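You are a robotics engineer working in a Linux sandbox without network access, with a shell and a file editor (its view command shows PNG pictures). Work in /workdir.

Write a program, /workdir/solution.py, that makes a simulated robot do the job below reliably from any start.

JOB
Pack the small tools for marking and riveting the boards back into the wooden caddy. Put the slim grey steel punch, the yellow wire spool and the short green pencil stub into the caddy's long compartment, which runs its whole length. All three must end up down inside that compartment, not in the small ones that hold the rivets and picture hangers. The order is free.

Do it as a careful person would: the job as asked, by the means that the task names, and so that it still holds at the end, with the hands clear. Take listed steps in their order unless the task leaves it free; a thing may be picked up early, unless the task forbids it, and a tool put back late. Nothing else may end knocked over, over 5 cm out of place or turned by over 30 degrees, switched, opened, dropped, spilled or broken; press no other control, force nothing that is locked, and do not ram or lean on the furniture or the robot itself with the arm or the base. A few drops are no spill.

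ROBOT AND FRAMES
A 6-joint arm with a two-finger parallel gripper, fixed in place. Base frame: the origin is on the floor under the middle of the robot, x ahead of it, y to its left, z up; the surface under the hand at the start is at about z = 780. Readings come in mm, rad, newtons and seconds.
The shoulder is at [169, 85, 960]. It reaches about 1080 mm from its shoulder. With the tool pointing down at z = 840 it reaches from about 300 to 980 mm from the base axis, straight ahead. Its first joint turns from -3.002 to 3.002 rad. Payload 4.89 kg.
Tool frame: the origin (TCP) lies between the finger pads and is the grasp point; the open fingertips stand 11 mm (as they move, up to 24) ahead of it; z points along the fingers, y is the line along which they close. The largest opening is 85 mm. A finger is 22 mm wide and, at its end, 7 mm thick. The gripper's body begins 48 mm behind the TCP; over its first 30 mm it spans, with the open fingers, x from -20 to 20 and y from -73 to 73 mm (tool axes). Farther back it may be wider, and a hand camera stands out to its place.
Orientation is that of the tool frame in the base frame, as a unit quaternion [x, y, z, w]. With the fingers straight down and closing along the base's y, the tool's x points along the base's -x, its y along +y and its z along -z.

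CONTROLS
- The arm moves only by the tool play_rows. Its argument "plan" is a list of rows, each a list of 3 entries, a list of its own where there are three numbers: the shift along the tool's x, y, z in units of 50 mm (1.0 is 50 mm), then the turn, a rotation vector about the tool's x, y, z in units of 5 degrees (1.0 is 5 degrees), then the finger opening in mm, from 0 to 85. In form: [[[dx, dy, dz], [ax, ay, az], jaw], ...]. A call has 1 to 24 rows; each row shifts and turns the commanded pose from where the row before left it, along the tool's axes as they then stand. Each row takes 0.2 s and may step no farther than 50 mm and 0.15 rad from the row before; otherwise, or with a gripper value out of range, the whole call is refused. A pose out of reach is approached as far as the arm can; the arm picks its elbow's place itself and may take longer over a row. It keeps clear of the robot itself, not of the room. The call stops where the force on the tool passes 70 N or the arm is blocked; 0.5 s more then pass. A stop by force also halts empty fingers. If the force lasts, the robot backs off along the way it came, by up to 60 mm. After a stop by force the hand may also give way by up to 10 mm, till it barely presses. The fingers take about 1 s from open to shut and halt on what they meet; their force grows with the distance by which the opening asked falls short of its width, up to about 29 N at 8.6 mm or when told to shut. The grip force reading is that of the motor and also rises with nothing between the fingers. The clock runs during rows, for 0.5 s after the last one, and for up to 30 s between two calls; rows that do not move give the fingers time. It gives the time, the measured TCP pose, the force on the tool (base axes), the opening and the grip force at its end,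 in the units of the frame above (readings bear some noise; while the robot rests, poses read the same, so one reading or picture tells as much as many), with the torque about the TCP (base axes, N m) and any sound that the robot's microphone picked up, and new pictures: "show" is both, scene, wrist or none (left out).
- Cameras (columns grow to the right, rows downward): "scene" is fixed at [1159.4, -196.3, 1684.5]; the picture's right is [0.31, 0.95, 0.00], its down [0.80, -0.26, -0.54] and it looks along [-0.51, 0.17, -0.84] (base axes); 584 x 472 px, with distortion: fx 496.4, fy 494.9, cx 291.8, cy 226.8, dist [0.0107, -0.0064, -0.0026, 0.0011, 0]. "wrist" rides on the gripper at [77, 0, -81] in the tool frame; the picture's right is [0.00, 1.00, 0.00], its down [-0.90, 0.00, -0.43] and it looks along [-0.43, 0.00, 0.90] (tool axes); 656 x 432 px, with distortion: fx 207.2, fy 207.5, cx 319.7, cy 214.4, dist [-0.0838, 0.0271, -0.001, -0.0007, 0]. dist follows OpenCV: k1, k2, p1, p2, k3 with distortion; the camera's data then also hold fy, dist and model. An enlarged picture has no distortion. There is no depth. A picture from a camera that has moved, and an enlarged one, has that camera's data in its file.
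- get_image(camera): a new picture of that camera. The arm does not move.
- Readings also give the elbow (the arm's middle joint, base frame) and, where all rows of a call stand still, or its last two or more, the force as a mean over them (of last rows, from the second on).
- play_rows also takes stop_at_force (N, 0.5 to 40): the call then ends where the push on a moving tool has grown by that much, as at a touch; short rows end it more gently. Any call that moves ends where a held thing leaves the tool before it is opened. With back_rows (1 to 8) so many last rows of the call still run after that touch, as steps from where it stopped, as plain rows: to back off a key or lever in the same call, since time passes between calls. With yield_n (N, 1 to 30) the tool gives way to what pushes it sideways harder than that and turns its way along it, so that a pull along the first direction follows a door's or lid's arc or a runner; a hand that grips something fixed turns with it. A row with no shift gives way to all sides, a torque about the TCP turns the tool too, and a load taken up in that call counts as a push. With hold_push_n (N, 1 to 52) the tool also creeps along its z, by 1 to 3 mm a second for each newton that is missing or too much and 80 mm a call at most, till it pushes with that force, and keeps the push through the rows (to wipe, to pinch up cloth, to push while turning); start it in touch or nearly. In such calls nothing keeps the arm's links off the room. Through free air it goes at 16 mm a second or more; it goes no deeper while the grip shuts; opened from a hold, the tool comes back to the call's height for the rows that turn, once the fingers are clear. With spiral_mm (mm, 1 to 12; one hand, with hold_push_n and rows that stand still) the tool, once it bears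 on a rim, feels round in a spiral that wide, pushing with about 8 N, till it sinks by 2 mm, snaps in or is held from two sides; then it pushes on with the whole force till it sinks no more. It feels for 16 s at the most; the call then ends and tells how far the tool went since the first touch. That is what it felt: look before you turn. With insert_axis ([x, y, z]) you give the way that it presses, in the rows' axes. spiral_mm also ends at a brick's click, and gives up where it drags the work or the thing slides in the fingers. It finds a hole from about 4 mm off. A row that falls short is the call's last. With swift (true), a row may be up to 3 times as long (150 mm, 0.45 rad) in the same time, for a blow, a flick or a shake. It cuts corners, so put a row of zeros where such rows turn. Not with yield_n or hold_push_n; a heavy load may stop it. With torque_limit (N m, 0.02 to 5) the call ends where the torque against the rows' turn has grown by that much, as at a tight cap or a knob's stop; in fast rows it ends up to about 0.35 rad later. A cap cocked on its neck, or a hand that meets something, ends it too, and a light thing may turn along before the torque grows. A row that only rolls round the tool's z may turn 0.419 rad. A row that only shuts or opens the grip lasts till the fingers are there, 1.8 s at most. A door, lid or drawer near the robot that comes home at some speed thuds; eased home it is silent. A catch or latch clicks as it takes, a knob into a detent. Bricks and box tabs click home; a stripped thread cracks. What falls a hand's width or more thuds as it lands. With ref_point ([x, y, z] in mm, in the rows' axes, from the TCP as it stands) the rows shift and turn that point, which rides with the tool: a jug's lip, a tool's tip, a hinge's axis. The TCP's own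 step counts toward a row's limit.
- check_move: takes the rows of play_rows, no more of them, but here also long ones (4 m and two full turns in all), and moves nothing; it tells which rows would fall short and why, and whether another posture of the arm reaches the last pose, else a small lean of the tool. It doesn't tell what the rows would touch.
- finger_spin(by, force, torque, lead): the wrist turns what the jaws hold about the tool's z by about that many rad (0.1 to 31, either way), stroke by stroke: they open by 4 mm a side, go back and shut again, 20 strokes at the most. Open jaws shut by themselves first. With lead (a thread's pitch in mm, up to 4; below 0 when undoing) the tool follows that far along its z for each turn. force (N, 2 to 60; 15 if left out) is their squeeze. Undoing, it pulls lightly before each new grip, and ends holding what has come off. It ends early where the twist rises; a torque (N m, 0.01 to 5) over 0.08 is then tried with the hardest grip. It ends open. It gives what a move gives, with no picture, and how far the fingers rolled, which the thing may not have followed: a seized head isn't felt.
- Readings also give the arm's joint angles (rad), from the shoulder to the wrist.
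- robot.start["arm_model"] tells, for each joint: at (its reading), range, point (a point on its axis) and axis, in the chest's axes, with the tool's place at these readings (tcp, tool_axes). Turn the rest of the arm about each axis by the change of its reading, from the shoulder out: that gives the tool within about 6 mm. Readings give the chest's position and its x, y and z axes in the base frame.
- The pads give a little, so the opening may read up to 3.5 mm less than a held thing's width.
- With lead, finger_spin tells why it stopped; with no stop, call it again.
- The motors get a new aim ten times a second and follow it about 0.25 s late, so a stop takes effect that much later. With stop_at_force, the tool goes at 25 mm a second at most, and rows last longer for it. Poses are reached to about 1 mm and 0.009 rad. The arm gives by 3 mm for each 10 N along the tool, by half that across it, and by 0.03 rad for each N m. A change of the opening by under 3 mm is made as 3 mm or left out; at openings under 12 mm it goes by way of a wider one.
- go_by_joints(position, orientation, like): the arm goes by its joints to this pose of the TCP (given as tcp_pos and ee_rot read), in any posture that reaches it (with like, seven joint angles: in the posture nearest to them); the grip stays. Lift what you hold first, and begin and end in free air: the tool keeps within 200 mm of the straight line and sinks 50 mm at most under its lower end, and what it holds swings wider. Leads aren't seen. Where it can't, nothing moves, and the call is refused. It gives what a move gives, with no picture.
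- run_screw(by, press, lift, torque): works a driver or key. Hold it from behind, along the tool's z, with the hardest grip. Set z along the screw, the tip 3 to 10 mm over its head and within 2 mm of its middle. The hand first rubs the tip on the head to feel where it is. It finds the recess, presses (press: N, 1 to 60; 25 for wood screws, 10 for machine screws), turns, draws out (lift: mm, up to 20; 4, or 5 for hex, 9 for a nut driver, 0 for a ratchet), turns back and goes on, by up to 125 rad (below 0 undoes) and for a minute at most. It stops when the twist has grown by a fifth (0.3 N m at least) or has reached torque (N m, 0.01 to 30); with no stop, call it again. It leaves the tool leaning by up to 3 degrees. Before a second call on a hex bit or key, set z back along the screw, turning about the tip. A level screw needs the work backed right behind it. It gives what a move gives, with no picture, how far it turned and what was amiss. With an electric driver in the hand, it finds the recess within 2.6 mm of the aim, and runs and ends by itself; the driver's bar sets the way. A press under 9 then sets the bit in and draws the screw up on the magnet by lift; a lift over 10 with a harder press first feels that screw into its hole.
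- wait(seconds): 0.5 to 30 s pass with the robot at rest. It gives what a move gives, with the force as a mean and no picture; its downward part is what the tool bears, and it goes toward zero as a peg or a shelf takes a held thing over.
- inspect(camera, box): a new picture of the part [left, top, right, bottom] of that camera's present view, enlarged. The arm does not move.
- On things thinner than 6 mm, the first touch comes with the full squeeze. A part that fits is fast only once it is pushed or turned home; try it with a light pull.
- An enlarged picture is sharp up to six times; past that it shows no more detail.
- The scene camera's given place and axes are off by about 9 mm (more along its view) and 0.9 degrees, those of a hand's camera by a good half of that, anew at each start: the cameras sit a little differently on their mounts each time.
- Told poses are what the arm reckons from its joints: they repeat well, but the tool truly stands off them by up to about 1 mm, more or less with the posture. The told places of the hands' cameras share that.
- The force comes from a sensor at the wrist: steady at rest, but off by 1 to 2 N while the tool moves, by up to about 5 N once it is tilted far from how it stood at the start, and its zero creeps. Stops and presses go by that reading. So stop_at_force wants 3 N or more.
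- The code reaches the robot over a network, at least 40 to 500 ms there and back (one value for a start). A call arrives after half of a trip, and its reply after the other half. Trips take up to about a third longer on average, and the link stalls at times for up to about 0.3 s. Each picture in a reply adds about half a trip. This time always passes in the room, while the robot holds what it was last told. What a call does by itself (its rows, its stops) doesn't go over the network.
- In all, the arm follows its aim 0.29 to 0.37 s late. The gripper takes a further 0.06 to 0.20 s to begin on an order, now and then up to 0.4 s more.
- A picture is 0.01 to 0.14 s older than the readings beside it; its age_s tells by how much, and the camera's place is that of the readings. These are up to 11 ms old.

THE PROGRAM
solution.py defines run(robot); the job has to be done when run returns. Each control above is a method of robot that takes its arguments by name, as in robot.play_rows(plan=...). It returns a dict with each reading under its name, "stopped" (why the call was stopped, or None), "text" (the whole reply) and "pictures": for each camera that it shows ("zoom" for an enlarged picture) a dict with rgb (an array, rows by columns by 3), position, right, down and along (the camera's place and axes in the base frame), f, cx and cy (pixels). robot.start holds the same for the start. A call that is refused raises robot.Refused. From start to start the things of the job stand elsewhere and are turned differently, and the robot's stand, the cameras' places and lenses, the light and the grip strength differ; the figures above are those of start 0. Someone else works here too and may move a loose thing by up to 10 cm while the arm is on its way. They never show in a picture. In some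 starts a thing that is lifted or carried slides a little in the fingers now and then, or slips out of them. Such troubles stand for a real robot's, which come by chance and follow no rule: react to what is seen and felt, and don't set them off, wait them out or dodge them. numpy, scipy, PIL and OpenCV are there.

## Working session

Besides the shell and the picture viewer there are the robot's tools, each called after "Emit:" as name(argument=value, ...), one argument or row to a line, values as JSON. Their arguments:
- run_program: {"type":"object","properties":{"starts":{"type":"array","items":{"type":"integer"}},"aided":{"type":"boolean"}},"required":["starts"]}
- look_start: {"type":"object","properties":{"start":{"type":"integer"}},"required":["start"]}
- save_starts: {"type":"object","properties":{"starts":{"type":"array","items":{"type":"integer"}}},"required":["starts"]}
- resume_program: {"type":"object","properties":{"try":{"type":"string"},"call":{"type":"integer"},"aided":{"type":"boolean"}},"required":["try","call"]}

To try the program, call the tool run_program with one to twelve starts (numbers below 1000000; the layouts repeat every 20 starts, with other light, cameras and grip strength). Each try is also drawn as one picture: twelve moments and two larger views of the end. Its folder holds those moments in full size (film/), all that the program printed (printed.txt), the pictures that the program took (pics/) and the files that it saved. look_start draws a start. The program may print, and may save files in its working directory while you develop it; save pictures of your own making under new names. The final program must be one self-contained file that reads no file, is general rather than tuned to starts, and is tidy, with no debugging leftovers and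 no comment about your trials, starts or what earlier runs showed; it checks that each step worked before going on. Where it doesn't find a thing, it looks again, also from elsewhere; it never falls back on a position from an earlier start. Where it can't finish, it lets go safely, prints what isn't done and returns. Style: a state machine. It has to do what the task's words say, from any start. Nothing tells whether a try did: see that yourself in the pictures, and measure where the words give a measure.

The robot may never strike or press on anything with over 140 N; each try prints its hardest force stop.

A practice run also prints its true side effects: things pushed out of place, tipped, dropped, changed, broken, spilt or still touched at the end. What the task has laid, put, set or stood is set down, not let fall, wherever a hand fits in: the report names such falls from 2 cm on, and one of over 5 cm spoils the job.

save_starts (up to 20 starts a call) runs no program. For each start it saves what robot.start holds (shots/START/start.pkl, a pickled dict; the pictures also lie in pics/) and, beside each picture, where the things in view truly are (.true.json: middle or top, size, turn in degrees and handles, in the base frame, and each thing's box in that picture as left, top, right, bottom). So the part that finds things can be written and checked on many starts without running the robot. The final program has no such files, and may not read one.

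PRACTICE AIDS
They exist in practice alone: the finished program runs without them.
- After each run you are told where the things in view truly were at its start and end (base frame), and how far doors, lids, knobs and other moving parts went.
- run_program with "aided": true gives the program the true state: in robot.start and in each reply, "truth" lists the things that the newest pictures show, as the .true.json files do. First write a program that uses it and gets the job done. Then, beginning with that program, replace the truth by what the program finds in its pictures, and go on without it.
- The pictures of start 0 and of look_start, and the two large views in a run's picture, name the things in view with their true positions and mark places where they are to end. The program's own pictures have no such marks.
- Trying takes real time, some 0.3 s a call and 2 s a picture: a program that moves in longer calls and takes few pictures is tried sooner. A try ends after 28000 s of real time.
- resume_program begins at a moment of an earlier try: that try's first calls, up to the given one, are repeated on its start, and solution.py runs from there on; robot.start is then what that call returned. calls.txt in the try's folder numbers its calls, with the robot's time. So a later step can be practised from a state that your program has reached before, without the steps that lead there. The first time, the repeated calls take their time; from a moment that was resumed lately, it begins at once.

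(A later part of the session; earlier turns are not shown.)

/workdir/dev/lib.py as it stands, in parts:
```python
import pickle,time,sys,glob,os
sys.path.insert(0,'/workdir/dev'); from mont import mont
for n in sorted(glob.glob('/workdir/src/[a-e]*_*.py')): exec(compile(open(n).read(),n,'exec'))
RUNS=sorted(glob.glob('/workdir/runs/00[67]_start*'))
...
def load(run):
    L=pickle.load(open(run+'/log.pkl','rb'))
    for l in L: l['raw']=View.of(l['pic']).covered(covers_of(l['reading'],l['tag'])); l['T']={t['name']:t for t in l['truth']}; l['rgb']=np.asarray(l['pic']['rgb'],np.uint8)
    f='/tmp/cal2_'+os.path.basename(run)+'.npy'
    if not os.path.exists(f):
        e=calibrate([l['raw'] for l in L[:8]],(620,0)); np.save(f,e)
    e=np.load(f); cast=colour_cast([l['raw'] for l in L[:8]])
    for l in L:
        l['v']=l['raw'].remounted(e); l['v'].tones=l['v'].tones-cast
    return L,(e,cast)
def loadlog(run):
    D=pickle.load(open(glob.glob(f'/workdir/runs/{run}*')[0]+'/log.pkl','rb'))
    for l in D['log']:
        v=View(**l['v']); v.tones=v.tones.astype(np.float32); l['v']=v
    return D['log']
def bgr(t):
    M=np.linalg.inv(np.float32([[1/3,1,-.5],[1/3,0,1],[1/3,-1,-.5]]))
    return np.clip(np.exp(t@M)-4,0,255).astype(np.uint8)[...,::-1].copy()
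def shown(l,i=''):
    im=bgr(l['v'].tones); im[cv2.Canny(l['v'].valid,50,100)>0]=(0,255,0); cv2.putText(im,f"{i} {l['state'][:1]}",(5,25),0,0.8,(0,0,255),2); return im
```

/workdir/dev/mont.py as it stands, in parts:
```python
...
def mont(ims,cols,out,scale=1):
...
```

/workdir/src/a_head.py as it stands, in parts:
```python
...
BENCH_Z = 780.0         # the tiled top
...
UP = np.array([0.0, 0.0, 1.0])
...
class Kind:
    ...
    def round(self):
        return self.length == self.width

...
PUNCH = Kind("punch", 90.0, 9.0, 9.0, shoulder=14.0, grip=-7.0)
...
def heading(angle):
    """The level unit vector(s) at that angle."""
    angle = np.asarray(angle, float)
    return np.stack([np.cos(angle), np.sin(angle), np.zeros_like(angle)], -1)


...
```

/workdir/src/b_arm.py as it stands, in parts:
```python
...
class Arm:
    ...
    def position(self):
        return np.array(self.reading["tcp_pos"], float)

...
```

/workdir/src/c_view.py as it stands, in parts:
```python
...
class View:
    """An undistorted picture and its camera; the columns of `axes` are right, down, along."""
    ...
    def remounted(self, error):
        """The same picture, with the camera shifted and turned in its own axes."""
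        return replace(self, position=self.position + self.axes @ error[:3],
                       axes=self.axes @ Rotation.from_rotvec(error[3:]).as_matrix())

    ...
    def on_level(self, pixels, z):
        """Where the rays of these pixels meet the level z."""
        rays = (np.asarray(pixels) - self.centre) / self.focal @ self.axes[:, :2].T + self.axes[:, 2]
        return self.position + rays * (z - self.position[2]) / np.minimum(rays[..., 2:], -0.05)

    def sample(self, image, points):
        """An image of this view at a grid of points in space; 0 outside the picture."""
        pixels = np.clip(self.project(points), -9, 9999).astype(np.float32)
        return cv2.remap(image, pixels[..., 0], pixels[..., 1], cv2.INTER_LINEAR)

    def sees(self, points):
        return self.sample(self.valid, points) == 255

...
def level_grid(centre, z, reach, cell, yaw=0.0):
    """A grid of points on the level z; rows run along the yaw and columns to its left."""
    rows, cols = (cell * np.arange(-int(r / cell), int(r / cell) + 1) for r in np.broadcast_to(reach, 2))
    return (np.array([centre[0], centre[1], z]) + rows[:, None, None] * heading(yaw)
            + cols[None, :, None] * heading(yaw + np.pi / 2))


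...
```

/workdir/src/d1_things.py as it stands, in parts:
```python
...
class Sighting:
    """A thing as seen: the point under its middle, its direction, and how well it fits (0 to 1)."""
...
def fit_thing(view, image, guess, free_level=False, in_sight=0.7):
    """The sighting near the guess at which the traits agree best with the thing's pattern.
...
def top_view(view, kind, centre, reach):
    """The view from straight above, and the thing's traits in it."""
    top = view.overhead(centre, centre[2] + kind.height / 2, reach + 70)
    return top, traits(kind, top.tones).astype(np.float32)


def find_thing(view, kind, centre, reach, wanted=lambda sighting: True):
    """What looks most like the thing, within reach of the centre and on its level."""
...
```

Emit:
run_program(
  starts=[0,1,3,4,5],
  aided=true,
)

```text
start 0: the program ran to its end; ended at 838 s after 378 calls; force stops 0; side effects: none; picture: runs/015_start0/film.png
truly, at the start (base frame, mm): nail punch middle [676.0, 354.0, 785.0], turned -117.0 degrees; caddy tool compartment top [849.0, -216.0, 787.0], turned -66.0 degrees; wire spool middle [553.0, 23.0, 788.0], turned -115.0 degrees; pencil stub middle [581.0, -100.0, 783.0], turned -90.0 degrees; blank board middle [652.0, -539.0, 873.0], turned -94.0 degrees; blank board middle [671.0, -541.0, 885.0], turned -93.0 degrees; punched board middle [689.0, -540.0, 897.0], turned -97.0 degrees; punched board middle [690.0, -537.0, 894.0], turned -96.0 degrees; blank board middle [671.0, -542.0, 882.0], turned -93.0 degrees; punched board middle [684.0, -541.0, 888.0], turned -93.0 degrees; blank board middle [673.0, -543.0, 879.0], turned -92.0 degrees; punched board middle [695.0, -539.0, 891.0], turned -95.0 degrees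; blank board middle [678.0, -548.0, 852.0], turned -91.0 degrees; blank board middle [681.0, -547.0, 846.0], turned -92.0 degrees; blank board middle [683.0, -547.0, 844.0], turned -91.0 degrees; blank board middle [689.0, -546.0, 841.0], turned -91.0 degrees
truly, at the end (base frame, mm): nail punch middle [473.0, 300.0, 785.0], turned -163.0 degrees; caddy tool compartment top [849.0, -216.0, 787.0], turned -66.0 degrees; wire spool middle [820.0, -238.0, 795.0], turned 163.0 degrees; pencil stub middle [884.0, -205.0, 790.0], turned -107.0 degrees; wooden caddy middle [830.0, -173.0, 812.0], turned -66.0 degrees; picture hanger ring middle [854.0, -122.0, 801.0], turned to 29.3 degrees (shut 0.0, open 100.0); picture hanger middle [850.0, -136.0, 794.0], turned 162.0 degrees; picture hanger middle [854.0, -130.0, 796.0], turned -106.0 degrees; picture hanger middle [854.0, -122.0, 796.0], turned 166.0 degrees; picture hanger ring middle [856.0, -107.0, 800.0], turned to 27.1 degrees (shut 0.0, open 100.0); picture hanger ring middle [839.0, -125.0, 794.0], turned to 6.0 degrees (shut 0.0, open 100.0); picture hanger ring middle [848.0, -132.0, 794.0], turned to -7.5 degrees (shut 0.0, open 100.0); picture hanger ring middle [853.0, -110.0, 797.0], turned to 19.0 degrees (shut 0.0, open 100.0); split rivet middle [772.0, -148.0, 794.0], turned 147.0 degrees; picture hanger middle [835.0, -122.0, 792.0], turned -125.0 degrees; picture hanger middle [856.0, -122.0, 793.0], turned 156.0 degrees
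truly, parts that move: picture hanger ring turns from 0 (shut) to 100 (open) degrees: 29.5 at the start, 29.3 to 29.6 on the way, 29.3 at the end; picture hanger ring turns from 0 (shut) to 100 (open) degrees: 26.7 at the start, 26.5 to 27.1 on the way, 27.1 at the end; picture hanger ring turns from 0 (shut) to 100 (open) degrees: 5.9 at the start, 5.9 to 5.9 on the way, 5.9 at the end; picture hanger ring turns from 0 (shut) to 100 (open) degrees: 26.6 at the start, 26.6 to 26.6 on the way, 26.6 at the end; picture hanger ring turns from 0 (shut) to 100 (open) degrees: -7.6 at the start, -7.6 to -7.5 on the way, -7.5 at the end; picture hanger ring turns from 0 (shut) to 100 (open) degrees: -2.9 at the start, -2.9 to 29.5 on the way, -2.9 at the end; picture hanger ring turns from 0 (shut) to 100 (open) degrees: -2.9 at the start, -2.9 to -2.9 on the way, -2.9 at the end; picture hanger ring turns from 0 (shut) to 100 (open) degrees: 18.8 at the start, 18.8 to 18.8 on the way, 18.8 at the end
Not done: punch not seen in the long compartment.
surv[0.82 0.99 0.96] insp[0.60:0]
punch appr[0.81@677,355] low(0.79,0.17,-0.01) desc[0.83@676,355] grip[9.2/27] DROP[([473,300,785],-163,6)] reco insp[0.58:0]
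punch sear[0.69@593,-296] appr[0.69@593,-296] sear[0.67@556,-296] appr[0.67@556,-296] sear[0.63@572,-95] appr[0.63@572,-95] sear[0.63@476,301] appr[0.63@476,301] sear[0.63@593,-96] appr[0.63@593,-96] sear[0.69@449,-437] appr[0.69@449,-437] sear[0.65@882,-700] appr[0.65@882,-700] sear[0.73@863,-39] appr[0.73@863,-39] sear[0.64@223,0] appr[0.64@223,0] sear[0.64@730,259] appr[0.64@730,259] sear[0.62@997,46] appr[0.62@997,46] sear[0.61@695,-262]
spool appr[0.99@554,23] desc[0.99@554,23] appr[0.98@568,-36] appr[0.99@568,-36] low(0.98,0.26,0.36) desc[0.99@568,-36] grip[40.8/59] DROP[([429,99,788],-94,0)] reco insp[0.59:0]
spool sear[0.92@430,98] appr[0.96@430,98] low(0.97,0.34,-0.04) desc[0.98@430,99] grip[40.8/59] hover(0.65,1.97,5.77) carr[z883] down(0.50,1.77,6.31) lowe insp[0.58:1]
pencil appr[0.98@582,-100] low(0.95,0.73,-0.20) desc[0.98@583,-100] grip[7.1/25] DROP[([463,-99,783],69,90)] reco insp[0.56:1]
pencil sear[0.97@464,-99] appr[0.96@463,-99] low(0.95,0.75,0.20) desc[0.96@463,-99] grip[7.1/25] hover(0.59,1.43,0.00) carr[z883] down(0.35,4.28,-0.30) lowe insp[0.56:2]
pencil fini t=838

start 1: the program ran to its end; ended at 521 s after 244 calls; force stops 0; side effects: punch was dropped, not set down; pencil stub was dropped, not set down; nail punch was let fall 7 cm into its place; pencil stub was let fall 6 cm into its place; picture: runs/015_start1/film.png
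truly, at the start (base frame, mm): nail punch middle [549.0, 330.0, 785.0], turned 38.0 degrees; caddy tool compartment top [849.0, -266.0, 787.0], turned -66.0 degrees; wire spool middle [652.0, -47.0, 788.0], turned 178.0 degrees; pencil stub middle [581.0, -150.0, 783.0], turned -90.0 degrees; hammer middle [613.0, 105.0, 792.0], turned -171.0 degrees; screwdriver middle [819.0, -60.0, 789.0], turned -31.0 degrees
truly, at the end (base frame, mm): nail punch middle [845.0, 207.0, 794.0], turned 24.0 degrees; caddy tool compartment top [849.0, -266.0, 787.0], turned -66.0 degrees; wire spool middle [817.0, -288.0, 795.0], turned 20.0 degrees; pencil stub middle [754.0, 1.0, 803.0], turned -29.0 degrees; hammer middle [613.0, 105.0, 792.0], turned -171.0 degrees; picture hanger ring middle [671.0, 193.0, 781.0], turned to -2.9 degrees (shut 0.0, open 100.0); picture hanger middle [663.0, 207.0, 781.0], turned -150.0 degrees; screwdriver middle [820.0, -61.0, 789.0], turned -32.0 degrees; work board middle [843.0, 186.0, 789.0], turned -89.0 degrees
truly, parts that move: picture hanger ring turns from 0 (shut) to 100 (open) degrees: 29.5 at the start, 29.5 to 29.6 on the way, 29.6 at the end; picture hanger ring turns from 0 (shut) to 100 (open) degrees: 26.7 at the start, 26.7 to 26.7 on the way, 26.7 at the end; picture hanger ring turns from 0 (shut) to 100 (open) degrees: 26.6 at the start, 26.5 to 26.6 on the way, 26.5 at the end; picture hanger ring turns from 0 (shut) to 100 (open) degrees: 5.9 at the start, 5.9 to 5.9 on the way, 5.9 at the end; picture hanger ring turns from 0 (shut) to 100 (open) degrees: -2.9 at the start, -2.9 to -2.9 on the way, -2.9 at the end; picture hanger ring turns from 0 (shut) to 100 (open) degrees: -2.9 at the start, -2.9 to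 26.7 on the way, -2.9 at the end; phone wake key slides from 0 (shut) to 1 (open) mm: -0 at the start, -0 to -0 on the way, -0 at the end; picture hanger ring turns from 0 (shut) to 100 (open) degrees: -7.6 at the start, -7.6 to -7.6 on the way, -7.6 at the end
Not done: punch, pencil not seen in the long compartment.
surv[0.89 0.99 0.98] insp[0.58:0]
punch appr[0.95@547,329] low(0.88,0.63,0.49) desc[0.95@547,330] grip[9.2/27] DROP[([843,207,794],24,126)] reco insp[0.56:0]
punch sear[0.90@844,206] appr[0.89@831,203,z749] appr[0.92@849,210,z769] appr[0.88@832,203,z753] appr[0.88@835,204,z757] desc[0.87@830,202,z726] appr[0.92@849,211,z769] appr[0.91@819,197,z680] appr[0.85@918,240,z662] appr[0.91@798,188,z701] appr[0.92@854,213,z764] appr[0.88@832,202,z757] appr[0.90@832,203,z722] desc[0.90@832,203,z722]
spool appr[0.99@652,-46] desc[0.98@649,11] appr[0.99@649,16] low(0.98,0.22,0.16) desc[1.00@649,16] grip[40.5/59] DROP[([771,59,805],-164,2)] reco insp[0.57:0]
spool sear[0.89@771,61] appr[0.98@769,61,z792] desc[0.79@769,62,z792] appr[0.91@770,61,z792] desc[0.78@769,62,z792] appr[0.87@770,61,z793] low(0.64,0.41,2.53) desc[0.82@769,60,z795] grip[40.7/59] hover(0.64,1.96,4.03) carr[z940] down(0.61,1.43,5.23) lowe insp[0.56:1]
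pencil appr[0.98@581,-149] low(0.95,0.66,-0.20) desc[0.98@582,-149] grip[6.0/25] DROP[([754,1,803],-29,88)] reco insp[0.55:1]
pencil sear[0.88@759,12] appr[0.88@759,12] sear[0.88@759,11] appr[0.88@759,11] sear[0.88@759,11] appr[0.88@759,11] sear[0.89@757,-12] appr[0.89@757,-12] sear[0.89@757,-12] appr[0.89@757,-12] sear[0.89@757,-12] appr[0.89@757,-12] sear[0.89@757,-12] appr[0.89@757,-12] sear[0.87@777,15] appr[0.85@759,13,z798] appr[0.85@759,13,z798] sear[0.86@778,15] appr[0.83@760,15,z791] appr[0.83@760,15,z791] sear[0.84@779,17]
pencil fini t=521

start 3: the program ran to its end; ended at 481 s after 237 calls; force stops 0; side effects: spool was dropped, not set down; wire spool was let fall 8 cm into its place; picture: runs/015_start3/film.png
truly, at the start (base frame, mm): nail punch middle [728.0, 485.0, 785.0], turned 62.0 degrees; caddy tool compartment top [899.0, -216.0, 787.0], turned -66.0 degrees; wire spool middle [605.0, 10.0, 788.0], turned -159.0 degrees; pencil stub middle [631.0, -100.0, 783.0], turned -90.0 degrees
truly, at the end (base frame, mm): nail punch middle [886.0, -239.0, 792.0], turned 5.0 degrees; caddy tool compartment top [899.0, -216.0, 787.0], turned -65.0 degrees; wire spool middle [727.0, -262.0, 788.0], turned -86.0 degrees; pencil stub middle [931.0, -203.0, 791.0], turned 63.0 degrees; wooden caddy middle [880.0, -173.0, 812.0], turned -65.0 degrees; picture hanger ring middle [904.0, -122.0, 801.0], turned to 29.2 degrees (shut 0.0, open 100.0); picture hanger middle [900.0, -136.0, 794.0], turned 162.0 degrees; picture hanger middle [904.0, -130.0, 796.0], turned -106.0 degrees; picture hanger middle [904.0, -122.0, 796.0], turned 167.0 degrees; picture hanger ring middle [906.0, -107.0, 800.0], turned to 27.1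 degrees (shut 0.0, open 100.0); picture hanger ring middle [889.0, -124.0, 794.0], turned to 6.0 degrees (shut 0.0, open 100.0); picture hanger ring middle [898.0, -131.0, 793.0], turned to -7.5 degrees (shut 0.0, open 100.0); picture hanger ring middle [903.0, -109.0, 797.0], turned to 19.1 degrees (shut 0.0, open 100.0); split rivet middle [822.0, -147.0, 794.0], turned 147.0 degrees; picture hanger middle [885.0, -122.0, 792.0], turned -125.0 degrees; picture hanger middle [906.0, -122.0, 793.0], turned 156.0 degrees
truly, parts that move: picture hanger ring turns from 0 (shut) to 100 (open) degrees: -2.9 at the start, -2.9 to 29.6 on the way, 29.6 at the end; picture hanger ring turns from 0 (shut) to 100 (open) degrees: -2.9 at the start, -2.9 to -2.9 on the way, -2.9 at the end; picture hanger ring turns from 0 (shut) to 100 (open) degrees: 29.5 at the start, 29.2 to 29.6 on the way, 29.2 at the end; phone wake key slides from 0 (shut) to 1 (open) mm: -0 at the start, -0 to -0 on the way, -0 at the end; picture hanger ring turns from 0 (shut) to 100 (open) degrees: 5.9 at the start, 5.9 to 5.9 on the way, 5.9 at the end; picture hanger ring turns from 0 (shut) to 100 (open) degrees: 26.7 at the start, 26.7 to 26.7 on the way, 26.7 at the end; picture hanger ring turns from 0 (shut) to 100 (open) degrees: -7.6 at the start, -7.6 to -7.5 on the way, -7.5 at the end; picture hanger ring turns from 0 (shut) to 100 (open) degrees: 18.8 at the start, 18.8 to 18.8 on the way, 18.8 at the end
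Not done: spool not seen in the long compartment.
surv[0.85 0.97 0.98] insp[0.57:0]
punch appr[0.86@728,485] low(0.86,0.38,-0.11) desc[0.88@728,486] grip[9.2/27] DROP[([705,-238,785],16,154)] reco insp[0.55:0]
punch sear[0.85@705,-238] appr[0.83@704,-238] low(0.53,3.00,0.19) desc[0.78@704,-237] grip[9.5/27] hover(0.37,1.60,2.19) carr[z883] down(0.23,2.50,2.00) lowe insp[0.54:1]
spool appr[0.98@605,10] low(0.97,0.25,0.06) desc[1.00@605,11] grip[40.5/59] DROP[([727,-262,788],-86,0)] reco insp[0.54:1]
spool sear[0.95@726,-262] appr[0.98@727,-262] desc[0.99@727,-262] appr[0.97@727,-262] desc[0.99@727,-262] appr[0.97@726,-262] desc[0.99@727,-262] appr[0.97@727,-262] desc[0.99@727,-262] appr[0.98@727,-262] desc[0.99@727,-262] appr[0.97@727,-262] desc[0.98@727,-262] appr[0.97@727,-262] desc[0.99@727,-262] appr[0.98@727,-262] desc[0.99@727,-262] appr[0.97@727,-262] desc[0.99@727,-262] appr[0.98@726,-262] desc[0.99@727,-262] appr[0.97@727,-262] desc[0.99@727,-262]
pencil appr[0.99@632,-100] low(0.94,0.65,-0.10) desc[0.98@633,-99] grip[7.1/25] DROP[([678,-175,784],34,90)] reco insp[0.54:1]
pencil sear[0.96@678,-175] appr[0.98@679,-176] low(0.97,0.41,0.10) desc[0.98@680,-177] grip[6.5/25] hover(0.64,0.98,0.01) carr[z883] down(0.54,1.81,0.30) lowe insp[0.53:2]
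pencil fini t=481

start 4: the program ran to its end; ended at 735 s after 313 calls; force stops 0; side effects: punched board was pushed out of place; spool was dropped, not set down; pencil stub was dropped, not set down; wire spool was let fall 7 cm into its place; pencil stub was let fall 6 cm into its place; picture: runs/015_start4/film.png
truly, at the start (base frame, mm): nail punch middle [561.0, 335.0, 785.0], turned -90.0 degrees; caddy tool compartment top [849.0, -266.0, 787.0], turned -66.0 degrees; wire spool middle [599.0, -4.0, 788.0], turned -112.0 degrees; pencil stub middle [581.0, -150.0, 783.0], turned -90.0 degrees; hammer middle [613.0, 105.0, 792.0], turned -171.0 degrees; picture hanger middle [663.0, 207.0, 781.0], turned -150.0 degrees; screwdriver middle [819.0, -60.0, 789.0], turned -31.0 degrees; work board middle [842.0, 185.0, 789.0], turned -89.0 degrees; picture hanger middle [850.0, -147.0, 793.0], turned 147.0 degrees; picture hanger ring middle [856.0, -157.0, 800.0], turned to 26.7 degrees (shut 0.0, open 100.0)
truly, at the end (base frame, mm): nail punch middle [419.0, 342.0, 785.0], turned -105.0 degrees; caddy tool compartment top [849.0, -266.0, 787.0], turned -66.0 degrees; wire spool middle [815.0, -279.0, 795.0], turned -30.0 degrees; pencil stub middle [873.0, -253.0, 798.0], turned 105.0 degrees; wooden caddy middle [830.0, -223.0, 812.0], turned -66.0 degrees; picture hanger ring middle [854.0, -173.0, 801.0], turned to 29.6 degrees (shut 0.0, open 100.0); picture hanger middle [854.0, -180.0, 796.0], turned -106.0 degrees; picture hanger middle [850.0, -186.0, 794.0], turned 162.0 degrees; picture hanger middle [854.0, -172.0, 796.0], turned 166.0 degrees; picture hanger ring middle [856.0, -157.0, 800.0], turned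 to 26.5 degrees (shut 0.0, open 100.0); picture hanger ring middle [839.0, -175.0, 794.0], turned to 5.9 degrees (shut 0.0, open 100.0); picture hanger ring middle [848.0, -182.0, 794.0], turned to -7.6 degrees (shut 0.0, open 100.0); picture hanger ring middle [853.0, -160.0, 797.0], turned to 19.0 degrees (shut 0.0, open 100.0); split rivet middle [772.0, -198.0, 794.0], turned 147.0 degrees; picture hanger middle [835.0, -172.0, 792.0], turned -125.0 degrees; picture hanger middle [856.0, -173.0, 793.0], turned 156.0 degrees
truly, parts that move: picture hanger ring turns from 0 (shut) to 100 (open) degrees: 26.7 at the start, -2.9 to 26.7 on the way, -2.9 at the end; picture hanger ring turns from 0 (shut) to 100 (open) degrees: -2.9 at the start, -2.9 to -2.9 on the way, -2.9 at the end; picture hanger ring turns from 0 (shut) to 100 (open) degrees: 26.7 at the start, 26.5 to 26.7 on the way, 26.5 at the end; picture hanger ring turns from 0 (shut) to 100 (open) degrees: 29.5 at the start, 29.5 to 29.6 on the way, 29.6 at the end; picture hanger ring turns from 0 (shut) to 100 (open) degrees: 5.9 at the start, 5.9 to 5.9 on the way, 5.9 at the end; picture hanger ring turns from 0 (shut) to 100 (open) degrees: 26.6 at the start, 26.6 to 26.6 on the way, 26.6 at the end; picture hanger ring turns from 0 (shut) to 100 (open) degrees: -7.6 at the start, -7.6 to -7.6 on the way, -7.6 at the end; picture hanger ring turns from 0 (shut) to 100 (open) degrees: 18.8 at the start, 18.8 to 18.8 on the way, 18.8 at the end
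search was interrupted: stopped in row 7: the held thing left the tool; the commanded pose is now the measured one
Not done: punch not seen in the long compartment.
surv[0.91 0.97 0.98] insp[0.58:0]
punch appr[0.92@561,336] low(0.79,0.77,0.29) desc[0.90@561,336] grip[9.2/27] DROP[([419,342,785],-105,6)] reco insp[0.57:0]
punch sear[0.64@593,-144] appr[0.65@576,-141] appr[0.65@576,-141] sear[0.73@1053,-473] appr[0.73@1053,-473] sear[0.68@876,-484] appr[0.68@876,-484] sear[0.68@876,-484] reco insp[0.54:0]
punch sear[0.64@698,171] appr[0.64@698,171] sear[0.65@732,12] appr[0.65@732,12] sear[0.68@627,-343] appr[0.68@627,-343] sear[0.65@554,739] appr[0.65@554,739] sear[0.64@200,70] appr[0.64@200,70] sear[0.68@919,-50] appr[0.68@919,-50] sear[0.64@596,-142] appr[0.64@596,-142] sear[0.71@376,-506]
spool appr[0.98@599,-4] low(0.96,0.33,0.46) desc[0.99@599,-4] grip[40.8/59] DROP[([815,-279,795],-30,0)] reco insp[0.54:1]
pencil appr[0.98@582,-150] low(0.96,0.70,0.00) desc[0.99@583,-150] grip[7.2/25] DROP[([873,-253,798],105,75)] reco insp[0.53:2]
pencil fini t=735

start 5: the program ran to its end; ended at 317 s after 143 calls; force stops 0; side effects: punch was dropped, not set down; nail punch was let fall 7 cm into its place; picture: runs/015_start5/film.png
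truly, at the start (base frame, mm): nail punch middle [646.0, 413.0, 785.0], turned -6.0 degrees; caddy tool compartment top [849.0, -266.0, 787.0], turned -66.0 degrees; wire spool middle [651.0, -30.0, 788.0], turned 55.0 degrees; pencil stub middle [581.0, -150.0, 783.0], turned -90.0 degrees; rubber stamp middle [560.0, 640.0, 819.0], turned -75.0 degrees; picture hanger middle [663.0, 207.0, 781.0], turned -150.0 degrees
truly, at the end (base frame, mm): nail punch middle [848.0, -259.0, 792.0], turned 74.0 degrees; caddy tool compartment top [849.0, -266.0, 787.0], turned -66.0 degrees; wire spool middle [818.0, -264.0, 795.0], turned -100.0 degrees; pencil stub middle [895.0, -247.0, 791.0], turned 173.0 degrees; wooden caddy middle [830.0, -223.0, 812.0], turned -66.0 degrees; picture hanger ring middle [854.0, -172.0, 801.0], turned to 29.3 degrees (shut 0.0, open 100.0); picture hanger middle [850.0, -186.0, 794.0], turned 161.0 degrees; picture hanger middle [854.0, -180.0, 796.0], turned -106.0 degrees; picture hanger middle [854.0, -172.0, 796.0], turned 166.0 degrees; picture hanger ring middle [856.0, -157.0, 800.0], turned to 26.9 degrees (shut 0.0, open 100.0); picture hanger ring middle [839.0, -174.0, 794.0], turned to 6.1 degrees (shut 0.0, open 100.0); picture hanger ring middle [848.0, -182.0, 793.0], turned to -7.5 degrees (shut 0.0, open 100.0); picture hanger ring middle [853.0, -160.0, 797.0], turned to 19.0 degrees (shut 0.0, open 100.0); split rivet middle [772.0, -198.0, 794.0], turned 147.0 degrees; picture hanger middle [835.0, -172.0, 792.0], turned -125.0 degrees; picture hanger middle [856.0, -172.0, 793.0], turned 156.0 degrees
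truly, parts that move: picture hanger ring turns from 0 (shut) to 100 (open) degrees: -2.9 at the start, -2.9 to 29.6 on the way, -2.9 at the end; picture hanger ring turns from 0 (shut) to 100 (open) degrees: -2.9 at the start, -2.9 to -2.9 on the way, -2.9 at the end; picture hanger ring turns from 0 (shut) to 100 (open) degrees: 26.7 at the start, 26.5 to 26.9 on the way, 26.9 at the end; picture hanger ring turns from 0 (shut) to 100 (open) degrees: 29.5 at the start, 29.3 to 29.6 on the way, 29.3 at the end; picture hanger ring turns from 0 (shut) to 100 (open) degrees: 5.9 at the start, 5.9 to 5.9 on the way, 5.9 at the end; picture hanger ring turns from 0 (shut) to 100 (open) degrees: 26.6 at the start, 26.6 to 26.6 on the way, 26.6 at the end; picture hanger ring turns from 0 (shut) to 100 (open) degrees: -7.6 at the start, -7.6 to -7.5 on the way, -7.5 at the end; picture hanger ring turns from 0 (shut) to 100 (open) degrees: 18.8 at the start, 18.8 to 18.8 on the way, 18.8 at the end
Done: the punch, the spool and the pencil are in the long compartment.
surv[0.85 0.99 0.97] insp[0.61:0]
punch appr[0.86@646,413] low(0.75,0.13,-0.21) desc[0.86@646,413] grip[9.2/27] DROP[([846,-261,792],74,84)] reco insp[0.58:1]
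spool appr[0.98@651,-31] desc[0.94@677,20] appr[0.98@678,18] low(0.99,0.12,0.26) desc[0.99@678,19] grip[40.0/59] DROP[([614,29,788],-65,180)] reco insp[0.57:1]
spool sear[0.99@614,28] appr[0.99@613,29] low(0.98,0.31,-0.04) desc[1.00@614,29] grip[40.3/59] hover(0.54,1.58,9.09) carr[z883] down(0.42,3.47,9.91) lowe insp[0.55:2]
pencil appr[0.98@581,-151] low(0.95,0.88,-0.10) desc[0.98@582,-151] grip[7.3/25] DROP[([586,1,784],-71,90)] reco insp[0.56:2]
pencil sear[0.97@586,1] appr[0.97@587,1] low(0.96,0.68,0.00) desc[0.98@588,1] grip[6.4/25] hover(0.45,2.14,12.76) carr[z883] down(0.38,4.29,12.31) lowe insp[0.55:3]
pencil fini t=317
```

View /workdir/runs/015_start4/film.png

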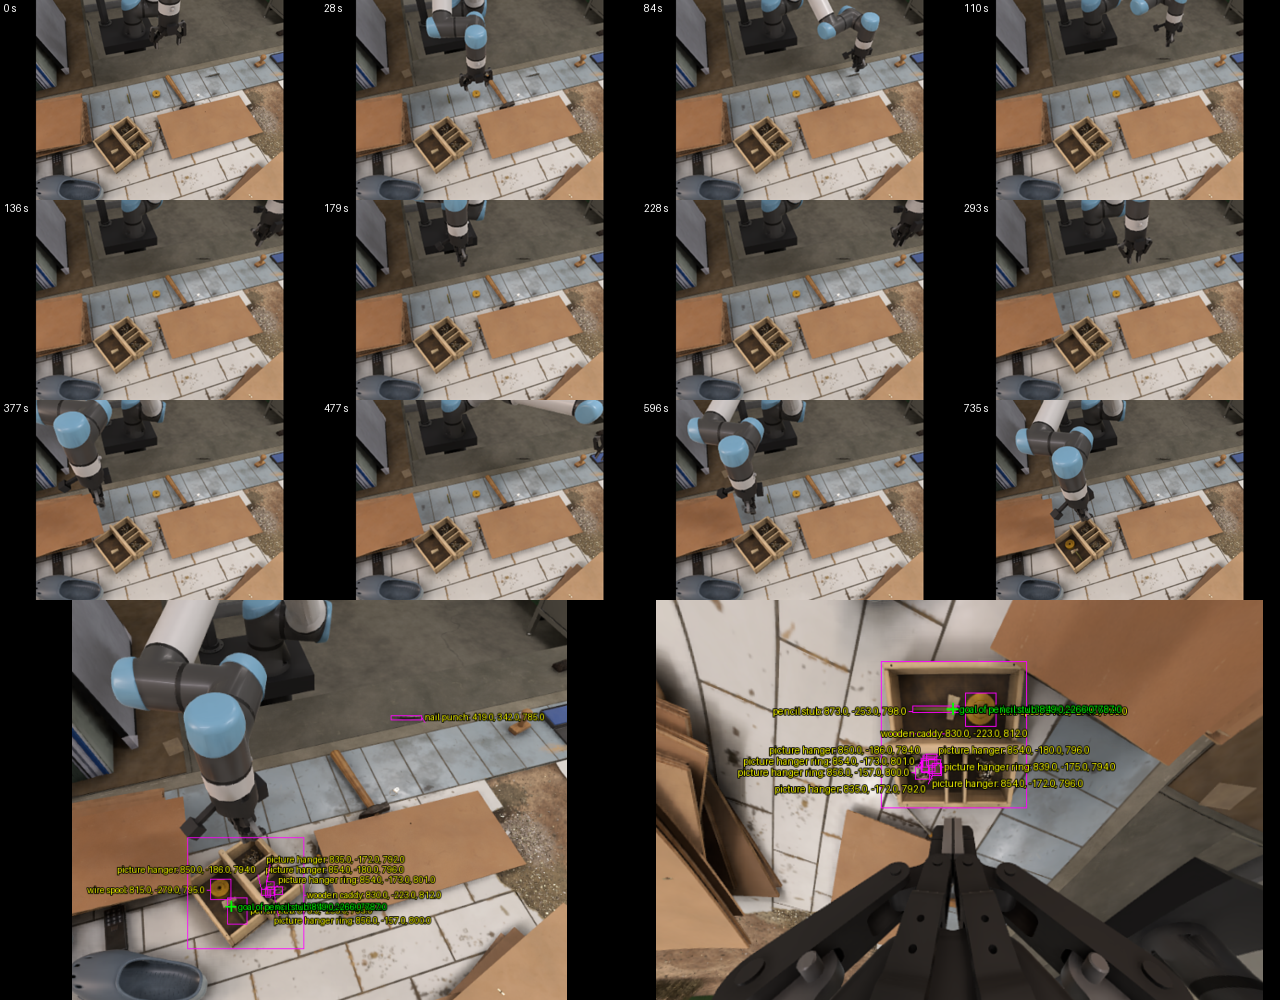

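```bash
cd /workdir && cat dev/mont.py; python3 - <<'E'
import sys; sys.path.insert(0,'dev')
from lib import *
for r in ('015_start0','015_start1','015_start3','015_start4'):
    L=loadlog(r); print(r,len(L))
    print(' '.join(f"{i}:{(l['state'] or ['?'])[0][:4]}" for i,l in enumerate(L)))
E
grep -n "stop" runs/015_start3/calls.txt | head -30
```

```text
import sys,cv2,numpy as np
def mont(ims,cols,out,scale=1):
    ims=[cv2.imread(i) if isinstance(i,str) else i for i in ims]
    if scale!=1: ims=[cv2.resize(i,None,fx=scale,fy=scale,interpolation=cv2.INTER_AREA if scale<1 else cv2.INTER_CUBIC) for i in ims]
    h=max(i.shape[0] for i in ims); w=max(i.shape[1] for i in ims)
    rows=(len(ims)+cols-1)//cols
    o=np.zeros((rows*h,cols*w,3),np.uint8)
    for k,i in enumerate(ims):
        if i.ndim==2: i=np.dstack([i]*3)
        o[k//cols*h:k//cols*h+i.shape[0],k%cols*w:k%cols*w+i.shape[1]]=i
    cv2.imwrite(out,o)
if __name__=='__main__':
    mont(sys.argv[3:],int(sys.argv[1]),'/tmp/m.png',float(sys.argv[2]))
015_start0 154
0:surv 1:surv 2:surv 3:surv 4:surv 5:surv 6:surv 7:surv 8:surv 9:surv 10:insp 11:appr 12:desc 13:desc 14:insp 15:sear 16:sear 17:sear 18:sear 19:sear 20:sear 21:sear 22:sear 23:appr 24:sear 25:sear 26:sear 27:sear 28:sear 29:sear 30:sear 31:sear 32:appr 33:sear 34:sear 35:sear 36:sear 37:sear 38:sear 39:sear 40:sear 41:appr 42:sear 43:sear 44:sear 45:sear 46:sear 47:sear 48:appr 49:sear 50:sear 51:sear 52:sear 53:sear 54:sear 55:appr 56:sear 57:sear 58:sear 59:sear 60:sear 61:sear 62:appr 63:sear 64:sear 65:sear 66:sear 67:sear 68:sear 69:appr 70:sear 71:sear 72:sear 73:sear 74:sear 75:sear 76:sear 77:sear 78:sear 79:sear 80:sear 81:appr 82:sear 83:sear 84:sear 85:sear 86:sear 87:sear 88:sear 89:sear 90:sear 91:sear 92:sear 93:appr 94:sear 95:sear 96:sear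 97:sear 98:sear 99:sear 100:sear 101:sear 102:sear 103:sear 104:sear 105:appr 106:sear 107:sear 108:sear 109:sear 110:sear 111:sear 112:sear 113:sear 114:sear 115:sear 116:sear 117:appr 118:sear 119:sear 120:sear 121:sear 122:sear 123:sear 124:sear 125:sear 126:sear 127:sear 128:sear 129:appr 130:desc 131:appr 132:appr 133:desc 134:desc 135:insp 136:sear 137:appr 138:desc 139:desc 140:carr 141:lowe 142:insp 143:appr 144:desc 145:desc 146:insp 147:sear 148:appr 149:desc 150:desc 151:carr 152:lowe 153:insp
015_start1 80
0:surv 1:surv 2:surv 3:surv 4:surv 5:surv 6:surv 7:surv 8:surv 9:surv 10:insp 11:appr 12:desc 13:desc 14:insp 15:sear 16:appr 17:appr 18:appr 19:appr 20:desc 21:appr 22:appr 23:appr 24:appr 25:appr 26:appr 27:appr 28:appr 29:desc 30:appr 31:desc 32:desc 33:insp 34:sear 35:appr 36:desc 37:appr 38:desc 39:appr 40:desc 41:desc 42:carr 43:lowe 44:insp 45:appr 46:desc 47:desc 48:insp 49:sear 50:appr 51:sear 52:appr 53:sear 54:appr 55:sear 56:sear 57:appr 58:sear 59:sear 60:appr 61:sear 62:sear 63:appr 64:sear 65:sear 66:appr 67:sear 68:sear 69:sear 70:appr 71:appr 72:sear 73:sear 74:sear 75:appr 76:appr 77:sear 78:sear 79:sear
015_start3 60
0:surv 1:surv 2:surv 3:surv 4:surv 5:surv 6:surv 7:surv 8:surv 9:surv 10:insp 11:appr 12:desc 13:desc 14:insp 15:sear 16:appr 17:desc 18:desc 19:carr 20:lowe 21:insp 22:appr 23:desc 24:desc 25:insp 26:sear 27:appr 28:desc 29:appr 30:desc 31:appr 32:desc 33:appr 34:desc 35:appr 36:desc 37:appr 38:desc 39:appr 40:desc 41:appr 42:desc 43:appr 44:desc 45:appr 46:desc 47:appr 48:desc 49:appr 50:desc 51:desc 52:insp 53:sear 54:appr 55:desc 56:desc 57:carr 58:lowe 59:insp
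015_start4 132
0:surv 1:surv 2:surv 3:surv 4:surv 5:surv 6:surv 7:surv 8:surv 9:surv 10:insp 11:appr 12:desc 13:desc 14:insp 15:sear 16:sear 17:sear 18:sear 19:sear 20:sear 21:sear 22:sear 23:appr 24:appr 25:sear 26:sear 27:sear 28:sear 29:sear 30:sear 31:sear 32:sear 33:appr 34:sear 35:sear 36:sear 37:sear 38:sear 39:sear 40:sear 41:sear 42:appr 43:insp 44:sear 45:sear 46:sear 47:sear 48:sear 49:sear 50:appr 51:sear 52:sear 53:sear 54:sear 55:sear 56:sear 57:appr 58:sear 59:sear 60:sear 61:sear 62:sear 63:sear 64:appr 65:sear 66:sear 67:sear 68:sear 69:sear 70:sear 71:sear 72:sear 73:sear 74:sear 75:sear 76:appr 77:sear 78:sear 79:sear 80:sear 81:sear 82:sear 83:sear 84:sear 85:sear 86:sear 87:sear 88:appr 89:sear 90:sear 91:sear 92:sear 93:sear 94:sear 95:sear 96:sear 97:sear 98:sear 99:sear 100:appr 101:sear 102:sear 103:sear 104:sear 105:sear 106:sear 107:sear 108:sear 109:sear 110:sear 111:sear 112:appr 113:sear 114:sear 115:sear 116:sear 117:sear 118:sear 119:sear 120:sear 121:sear 122:sear 123:sear 124:appr 125:desc 126:desc 127:insp 128:appr 129:desc 130:desc 131:insp
```

```bash
cd /workdir && python3 - <<'E'
import sys; sys.path.insert(0,'dev')
from lib import *
A=loadlog('015_start0');B=loadlog('015_start1');C=loadlog('015_start3');D=loadlog('015_start4')
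ims=[shown(A[15],15),shown(A[41],41),shown(D[15],15),shown(B[16],16),shown(B[50],50),shown(C[27],27),shown(C[28],28),shown(C[30],30),shown(B[49],49)]
mont(ims,3,'/tmp/m.png',0.7); print([i.shape for i in ims])
for i in range(27,36): print(i,C[i]['reading']['tcp_pos'],C[i]['reading']['stopped'])
E
sed -n 150,175p runs/015_start3/calls.txt | cut -c1-220
```

```text
[(437, 656, 3), (437, 656, 3), (437, 656, 3), (437, 656, 3), (437, 656, 3), (437, 656, 3), (437, 656, 3), (437, 656, 3), (437, 656, 3)]
27 [726.8, -262.1, 940.5] None
28 [726.3, -261.6, 848.1] None
29 [726.6, -261.6, 940.1] None
30 [726.9, -262.4, 848.6] None
31 [727.5, -262.6, 939.5] None
32 [726.0, -261.5, 848.1] None
33 [727.2, -262.6, 939.5] None
34 [727.1, -261.8, 848.8] None
35 [726.9, -262.4, 940.1] None
150 313.6 s play_rows
151 315.7 s play_rows
152 317.8 s play_rows
153 319.9 s play_rows
154 322.2 s play_rows
155 322.4 s inspect
156 324.2 s play_rows
157 328.7 s play_rows
158 328.9 s inspect
159 330.3 s play_rows
160 332.7 s play_rows
161 334.6 s play_rows
162 336.7 s play_rows
163 339.1 s play_rows
164 339.2 s inspect
165 341.1 s play_rows
166 345.6 s play_rows
167 345.8 s inspect
168 347.2 s play_rows
169 349.4 s play_rows
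170 351.4 s play_rows
171 353.5 s play_rows
172 354.9 s play_rows
173 355.0 s inspect
174 357.9 s play_rows
175 362.4 s play_rows
```

View /tmp/m.png

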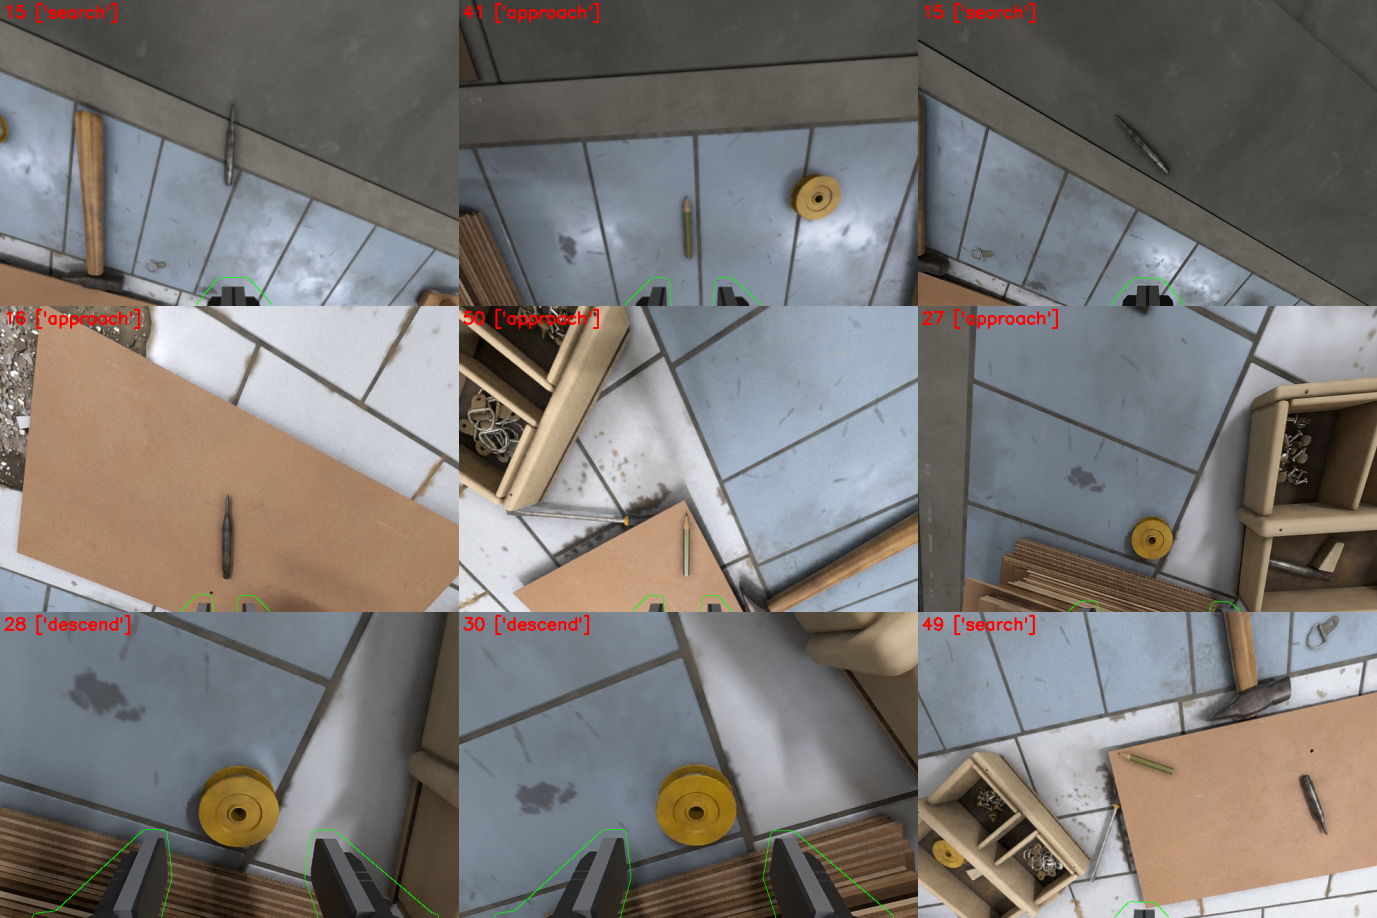

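```bash
cd /workdir && ls runs && nproc && cat > dev/pset.py <<'E'
# builds a set of overhead crops with the punch's true pose
import sys; sys.path.insert(0,'/workdir/dev')
from lib import *
S=[]
def add(tag,v,foot,yaw):
    S.append(dict(tag=tag,v=v,foot=None if foot is None else np.array(foot,float),yaw=yaw))
for r in RUNS:
    L,_=load(r)
    for i,l in enumerate(L):
        if l['tag'].startswith(('held','hover')): continue
        t=l['T'].get('nail punch')
        if l['v'].position[2]<880: continue
        add(f"{r[-8:]}:{i}",l['v'],None if t is None else [*t['centre'][:2],t['centre'][2]-4.5],None if t is None else np.radians(t['yaw']))
T={'015_start0':[(0,12,(676,354,780),-117),(15,128,(473,300,780),-163)],
   '015_start4':[(0,12,(561,335,780),-90),(15,41,(419,342,780),-105),(44,80,(419,342,780),-105)],
   '015_start1':[(0,12,(549,330,780),38),(15,28,(844,207,789.5),24)],
   '015_start3':[(0,12,(728,485,780),62),(15,17,(705,-238,780),16)],
   '015_start5':[(0,12,(646,413,780),-6)]}
for r,segs in T.items():
    L=loadlog(r)
    D=pickle.load(open(glob.glob(f'/workdir/runs/{r}*')[0]+'/log.pkl','rb'))
    seen=[]
    for a,b,foot,yaw in segs:
        for i in range(a,b+1):
            v=L[i]['v']
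            if L[i]['state'][:1]==['survey']: v=replace(v.remounted(D['mount']),tones=v.tones-D['cast'])
            key=np.r_[v.position,100*v.axes[:,0],foot]
            if any(np.linalg.norm(key-k)<6 for k in seen): continue
            seen.append(key); add(f"{r[-6:]}:{i}",v,foot,np.radians(yaw))
for s in S: s['v']=vars(replace(s['v'],tones=s['v'].tones.astype(np.float16)))
pickle.dump(S,open('/tmp/pset.pkl','wb')); print(len(S))
E
python3 dev/pset.py
```

```text
002_start17
003_start0
004_start0
005_start0
006_start100
006_start117
007_start101
007_start102
007_start103
007_start104
007_start105
007_start106
007_start107
007_start108
007_start109
008_start107
009_start107
010_start107
011_start100
011_start104
011_start107
012_start110
012_start111
013_start111
013_start112
013_start113
013_start114
014_start200
014_start201
014_start202
014_start203
015_start0
015_start1
015_start3
015_start4
015_start5
2
368
```

```bash
cd /workdir && cat > dev/pev.py <<'E'
import sys; sys.path.insert(0,'/workdir/dev')
import lib
from lib import *
S=pickle.load(open('/tmp/pset.pkl','rb'))
for s in S:
    s['v']=View(**s['v']); s['v'].tones=s['v'].tones.astype(np.float32)
def visible(s):
    if s['foot'] is None: return False
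    p=s['foot']+np.linspace(-45,45,10)[:,None,None]*heading(s['yaw'])+4.5*UP
    return s['v'].sees(p).all()
def true_fit(s):
    top,im=lib.top_view(s['v'],PUNCH,s['foot'],20)
    return max((lib.fit_thing(top,im,Sighting(PUNCH,s['foot'],s['yaw']+k)) for k in (0,np.pi)),key=lambda a:a.fit)
def false_fit(s):
    v=s['v']; h,w=v.valid.shape; c=v.on_level(np.array([w,h])/2,BENCH_Z)
    return lib.find_thing(v,PUNCH,c,0.85*(v.position[2]-BENCH_Z),lambda a: s['foot'] is None or np.linalg.norm((a.foot-s['foot'])[:2])>40)
def crop(s,a):
    g=level_grid(a.foot,a.foot[2]+4.5,(60,18),0.5,a.yaw); im=bgr(s['v'].sample(s['v'].tones,g))
    cv2.putText(im,f"{a.fit:.2f}",(2,12),0,0.45,(0,0,255),1); cv2.putText(im,f"{s['v'].position[2]-780:.0f}",(2,236),0,0.4,(0,255,255),1); return im
def both(i):
    s=S[i]; return (true_fit(s) if visible(s) else None), false_fit(s)
def evaluate(idx=None,out='/tmp/m.png'):
    from multiprocessing import Pool
    cv2.setNumThreads(0)
    idx=list(range(len(S))) if idx is None else idx
    with Pool(2) as p: R=p.map(both,idx)
    tr=sorted([(r[0].fit,i,r[0]) for i,r in zip(idx,R) if r[0]],key=lambda x:x[:2]); fa=sorted([(r[1].fit,i,r[1]) for i,r in zip(idx,R)],key=lambda x:(-x[0],x[1]))
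    print('true',len(tr),np.round(np.percentile([t[0] for t in tr],[0,5,10,25,50,90]),2),'false',np.round(np.percentile([t[0] for t in fa],[100,99,95,90,75,50]),2))
    mont([crop(S[i],a) for _,i,a in tr[:36]]+[crop(S[i],a) for _,i,a in fa[:36]],18,out)
    return tr,fa
if __name__=='__main__':
    t=time.time(); tr,fa=evaluate(); print(time.time()-t); pickle.dump(([(f,i,a.foot,a.yaw) for f,i,a in tr],[(f,i,a.foot,a.yaw) for f,i,a in fa]),open('/tmp/pev0.pkl','wb'))
E
OMP_NUM_THREADS=1 OPENBLAS_NUM_THREADS=1 python3 dev/pev.py
```

```text
true 110 [0.55 0.6  0.7  0.77 0.84 0.91] false [0.75 0.72 0.68 0.66 0.63 0.61]
199.167377948761
```

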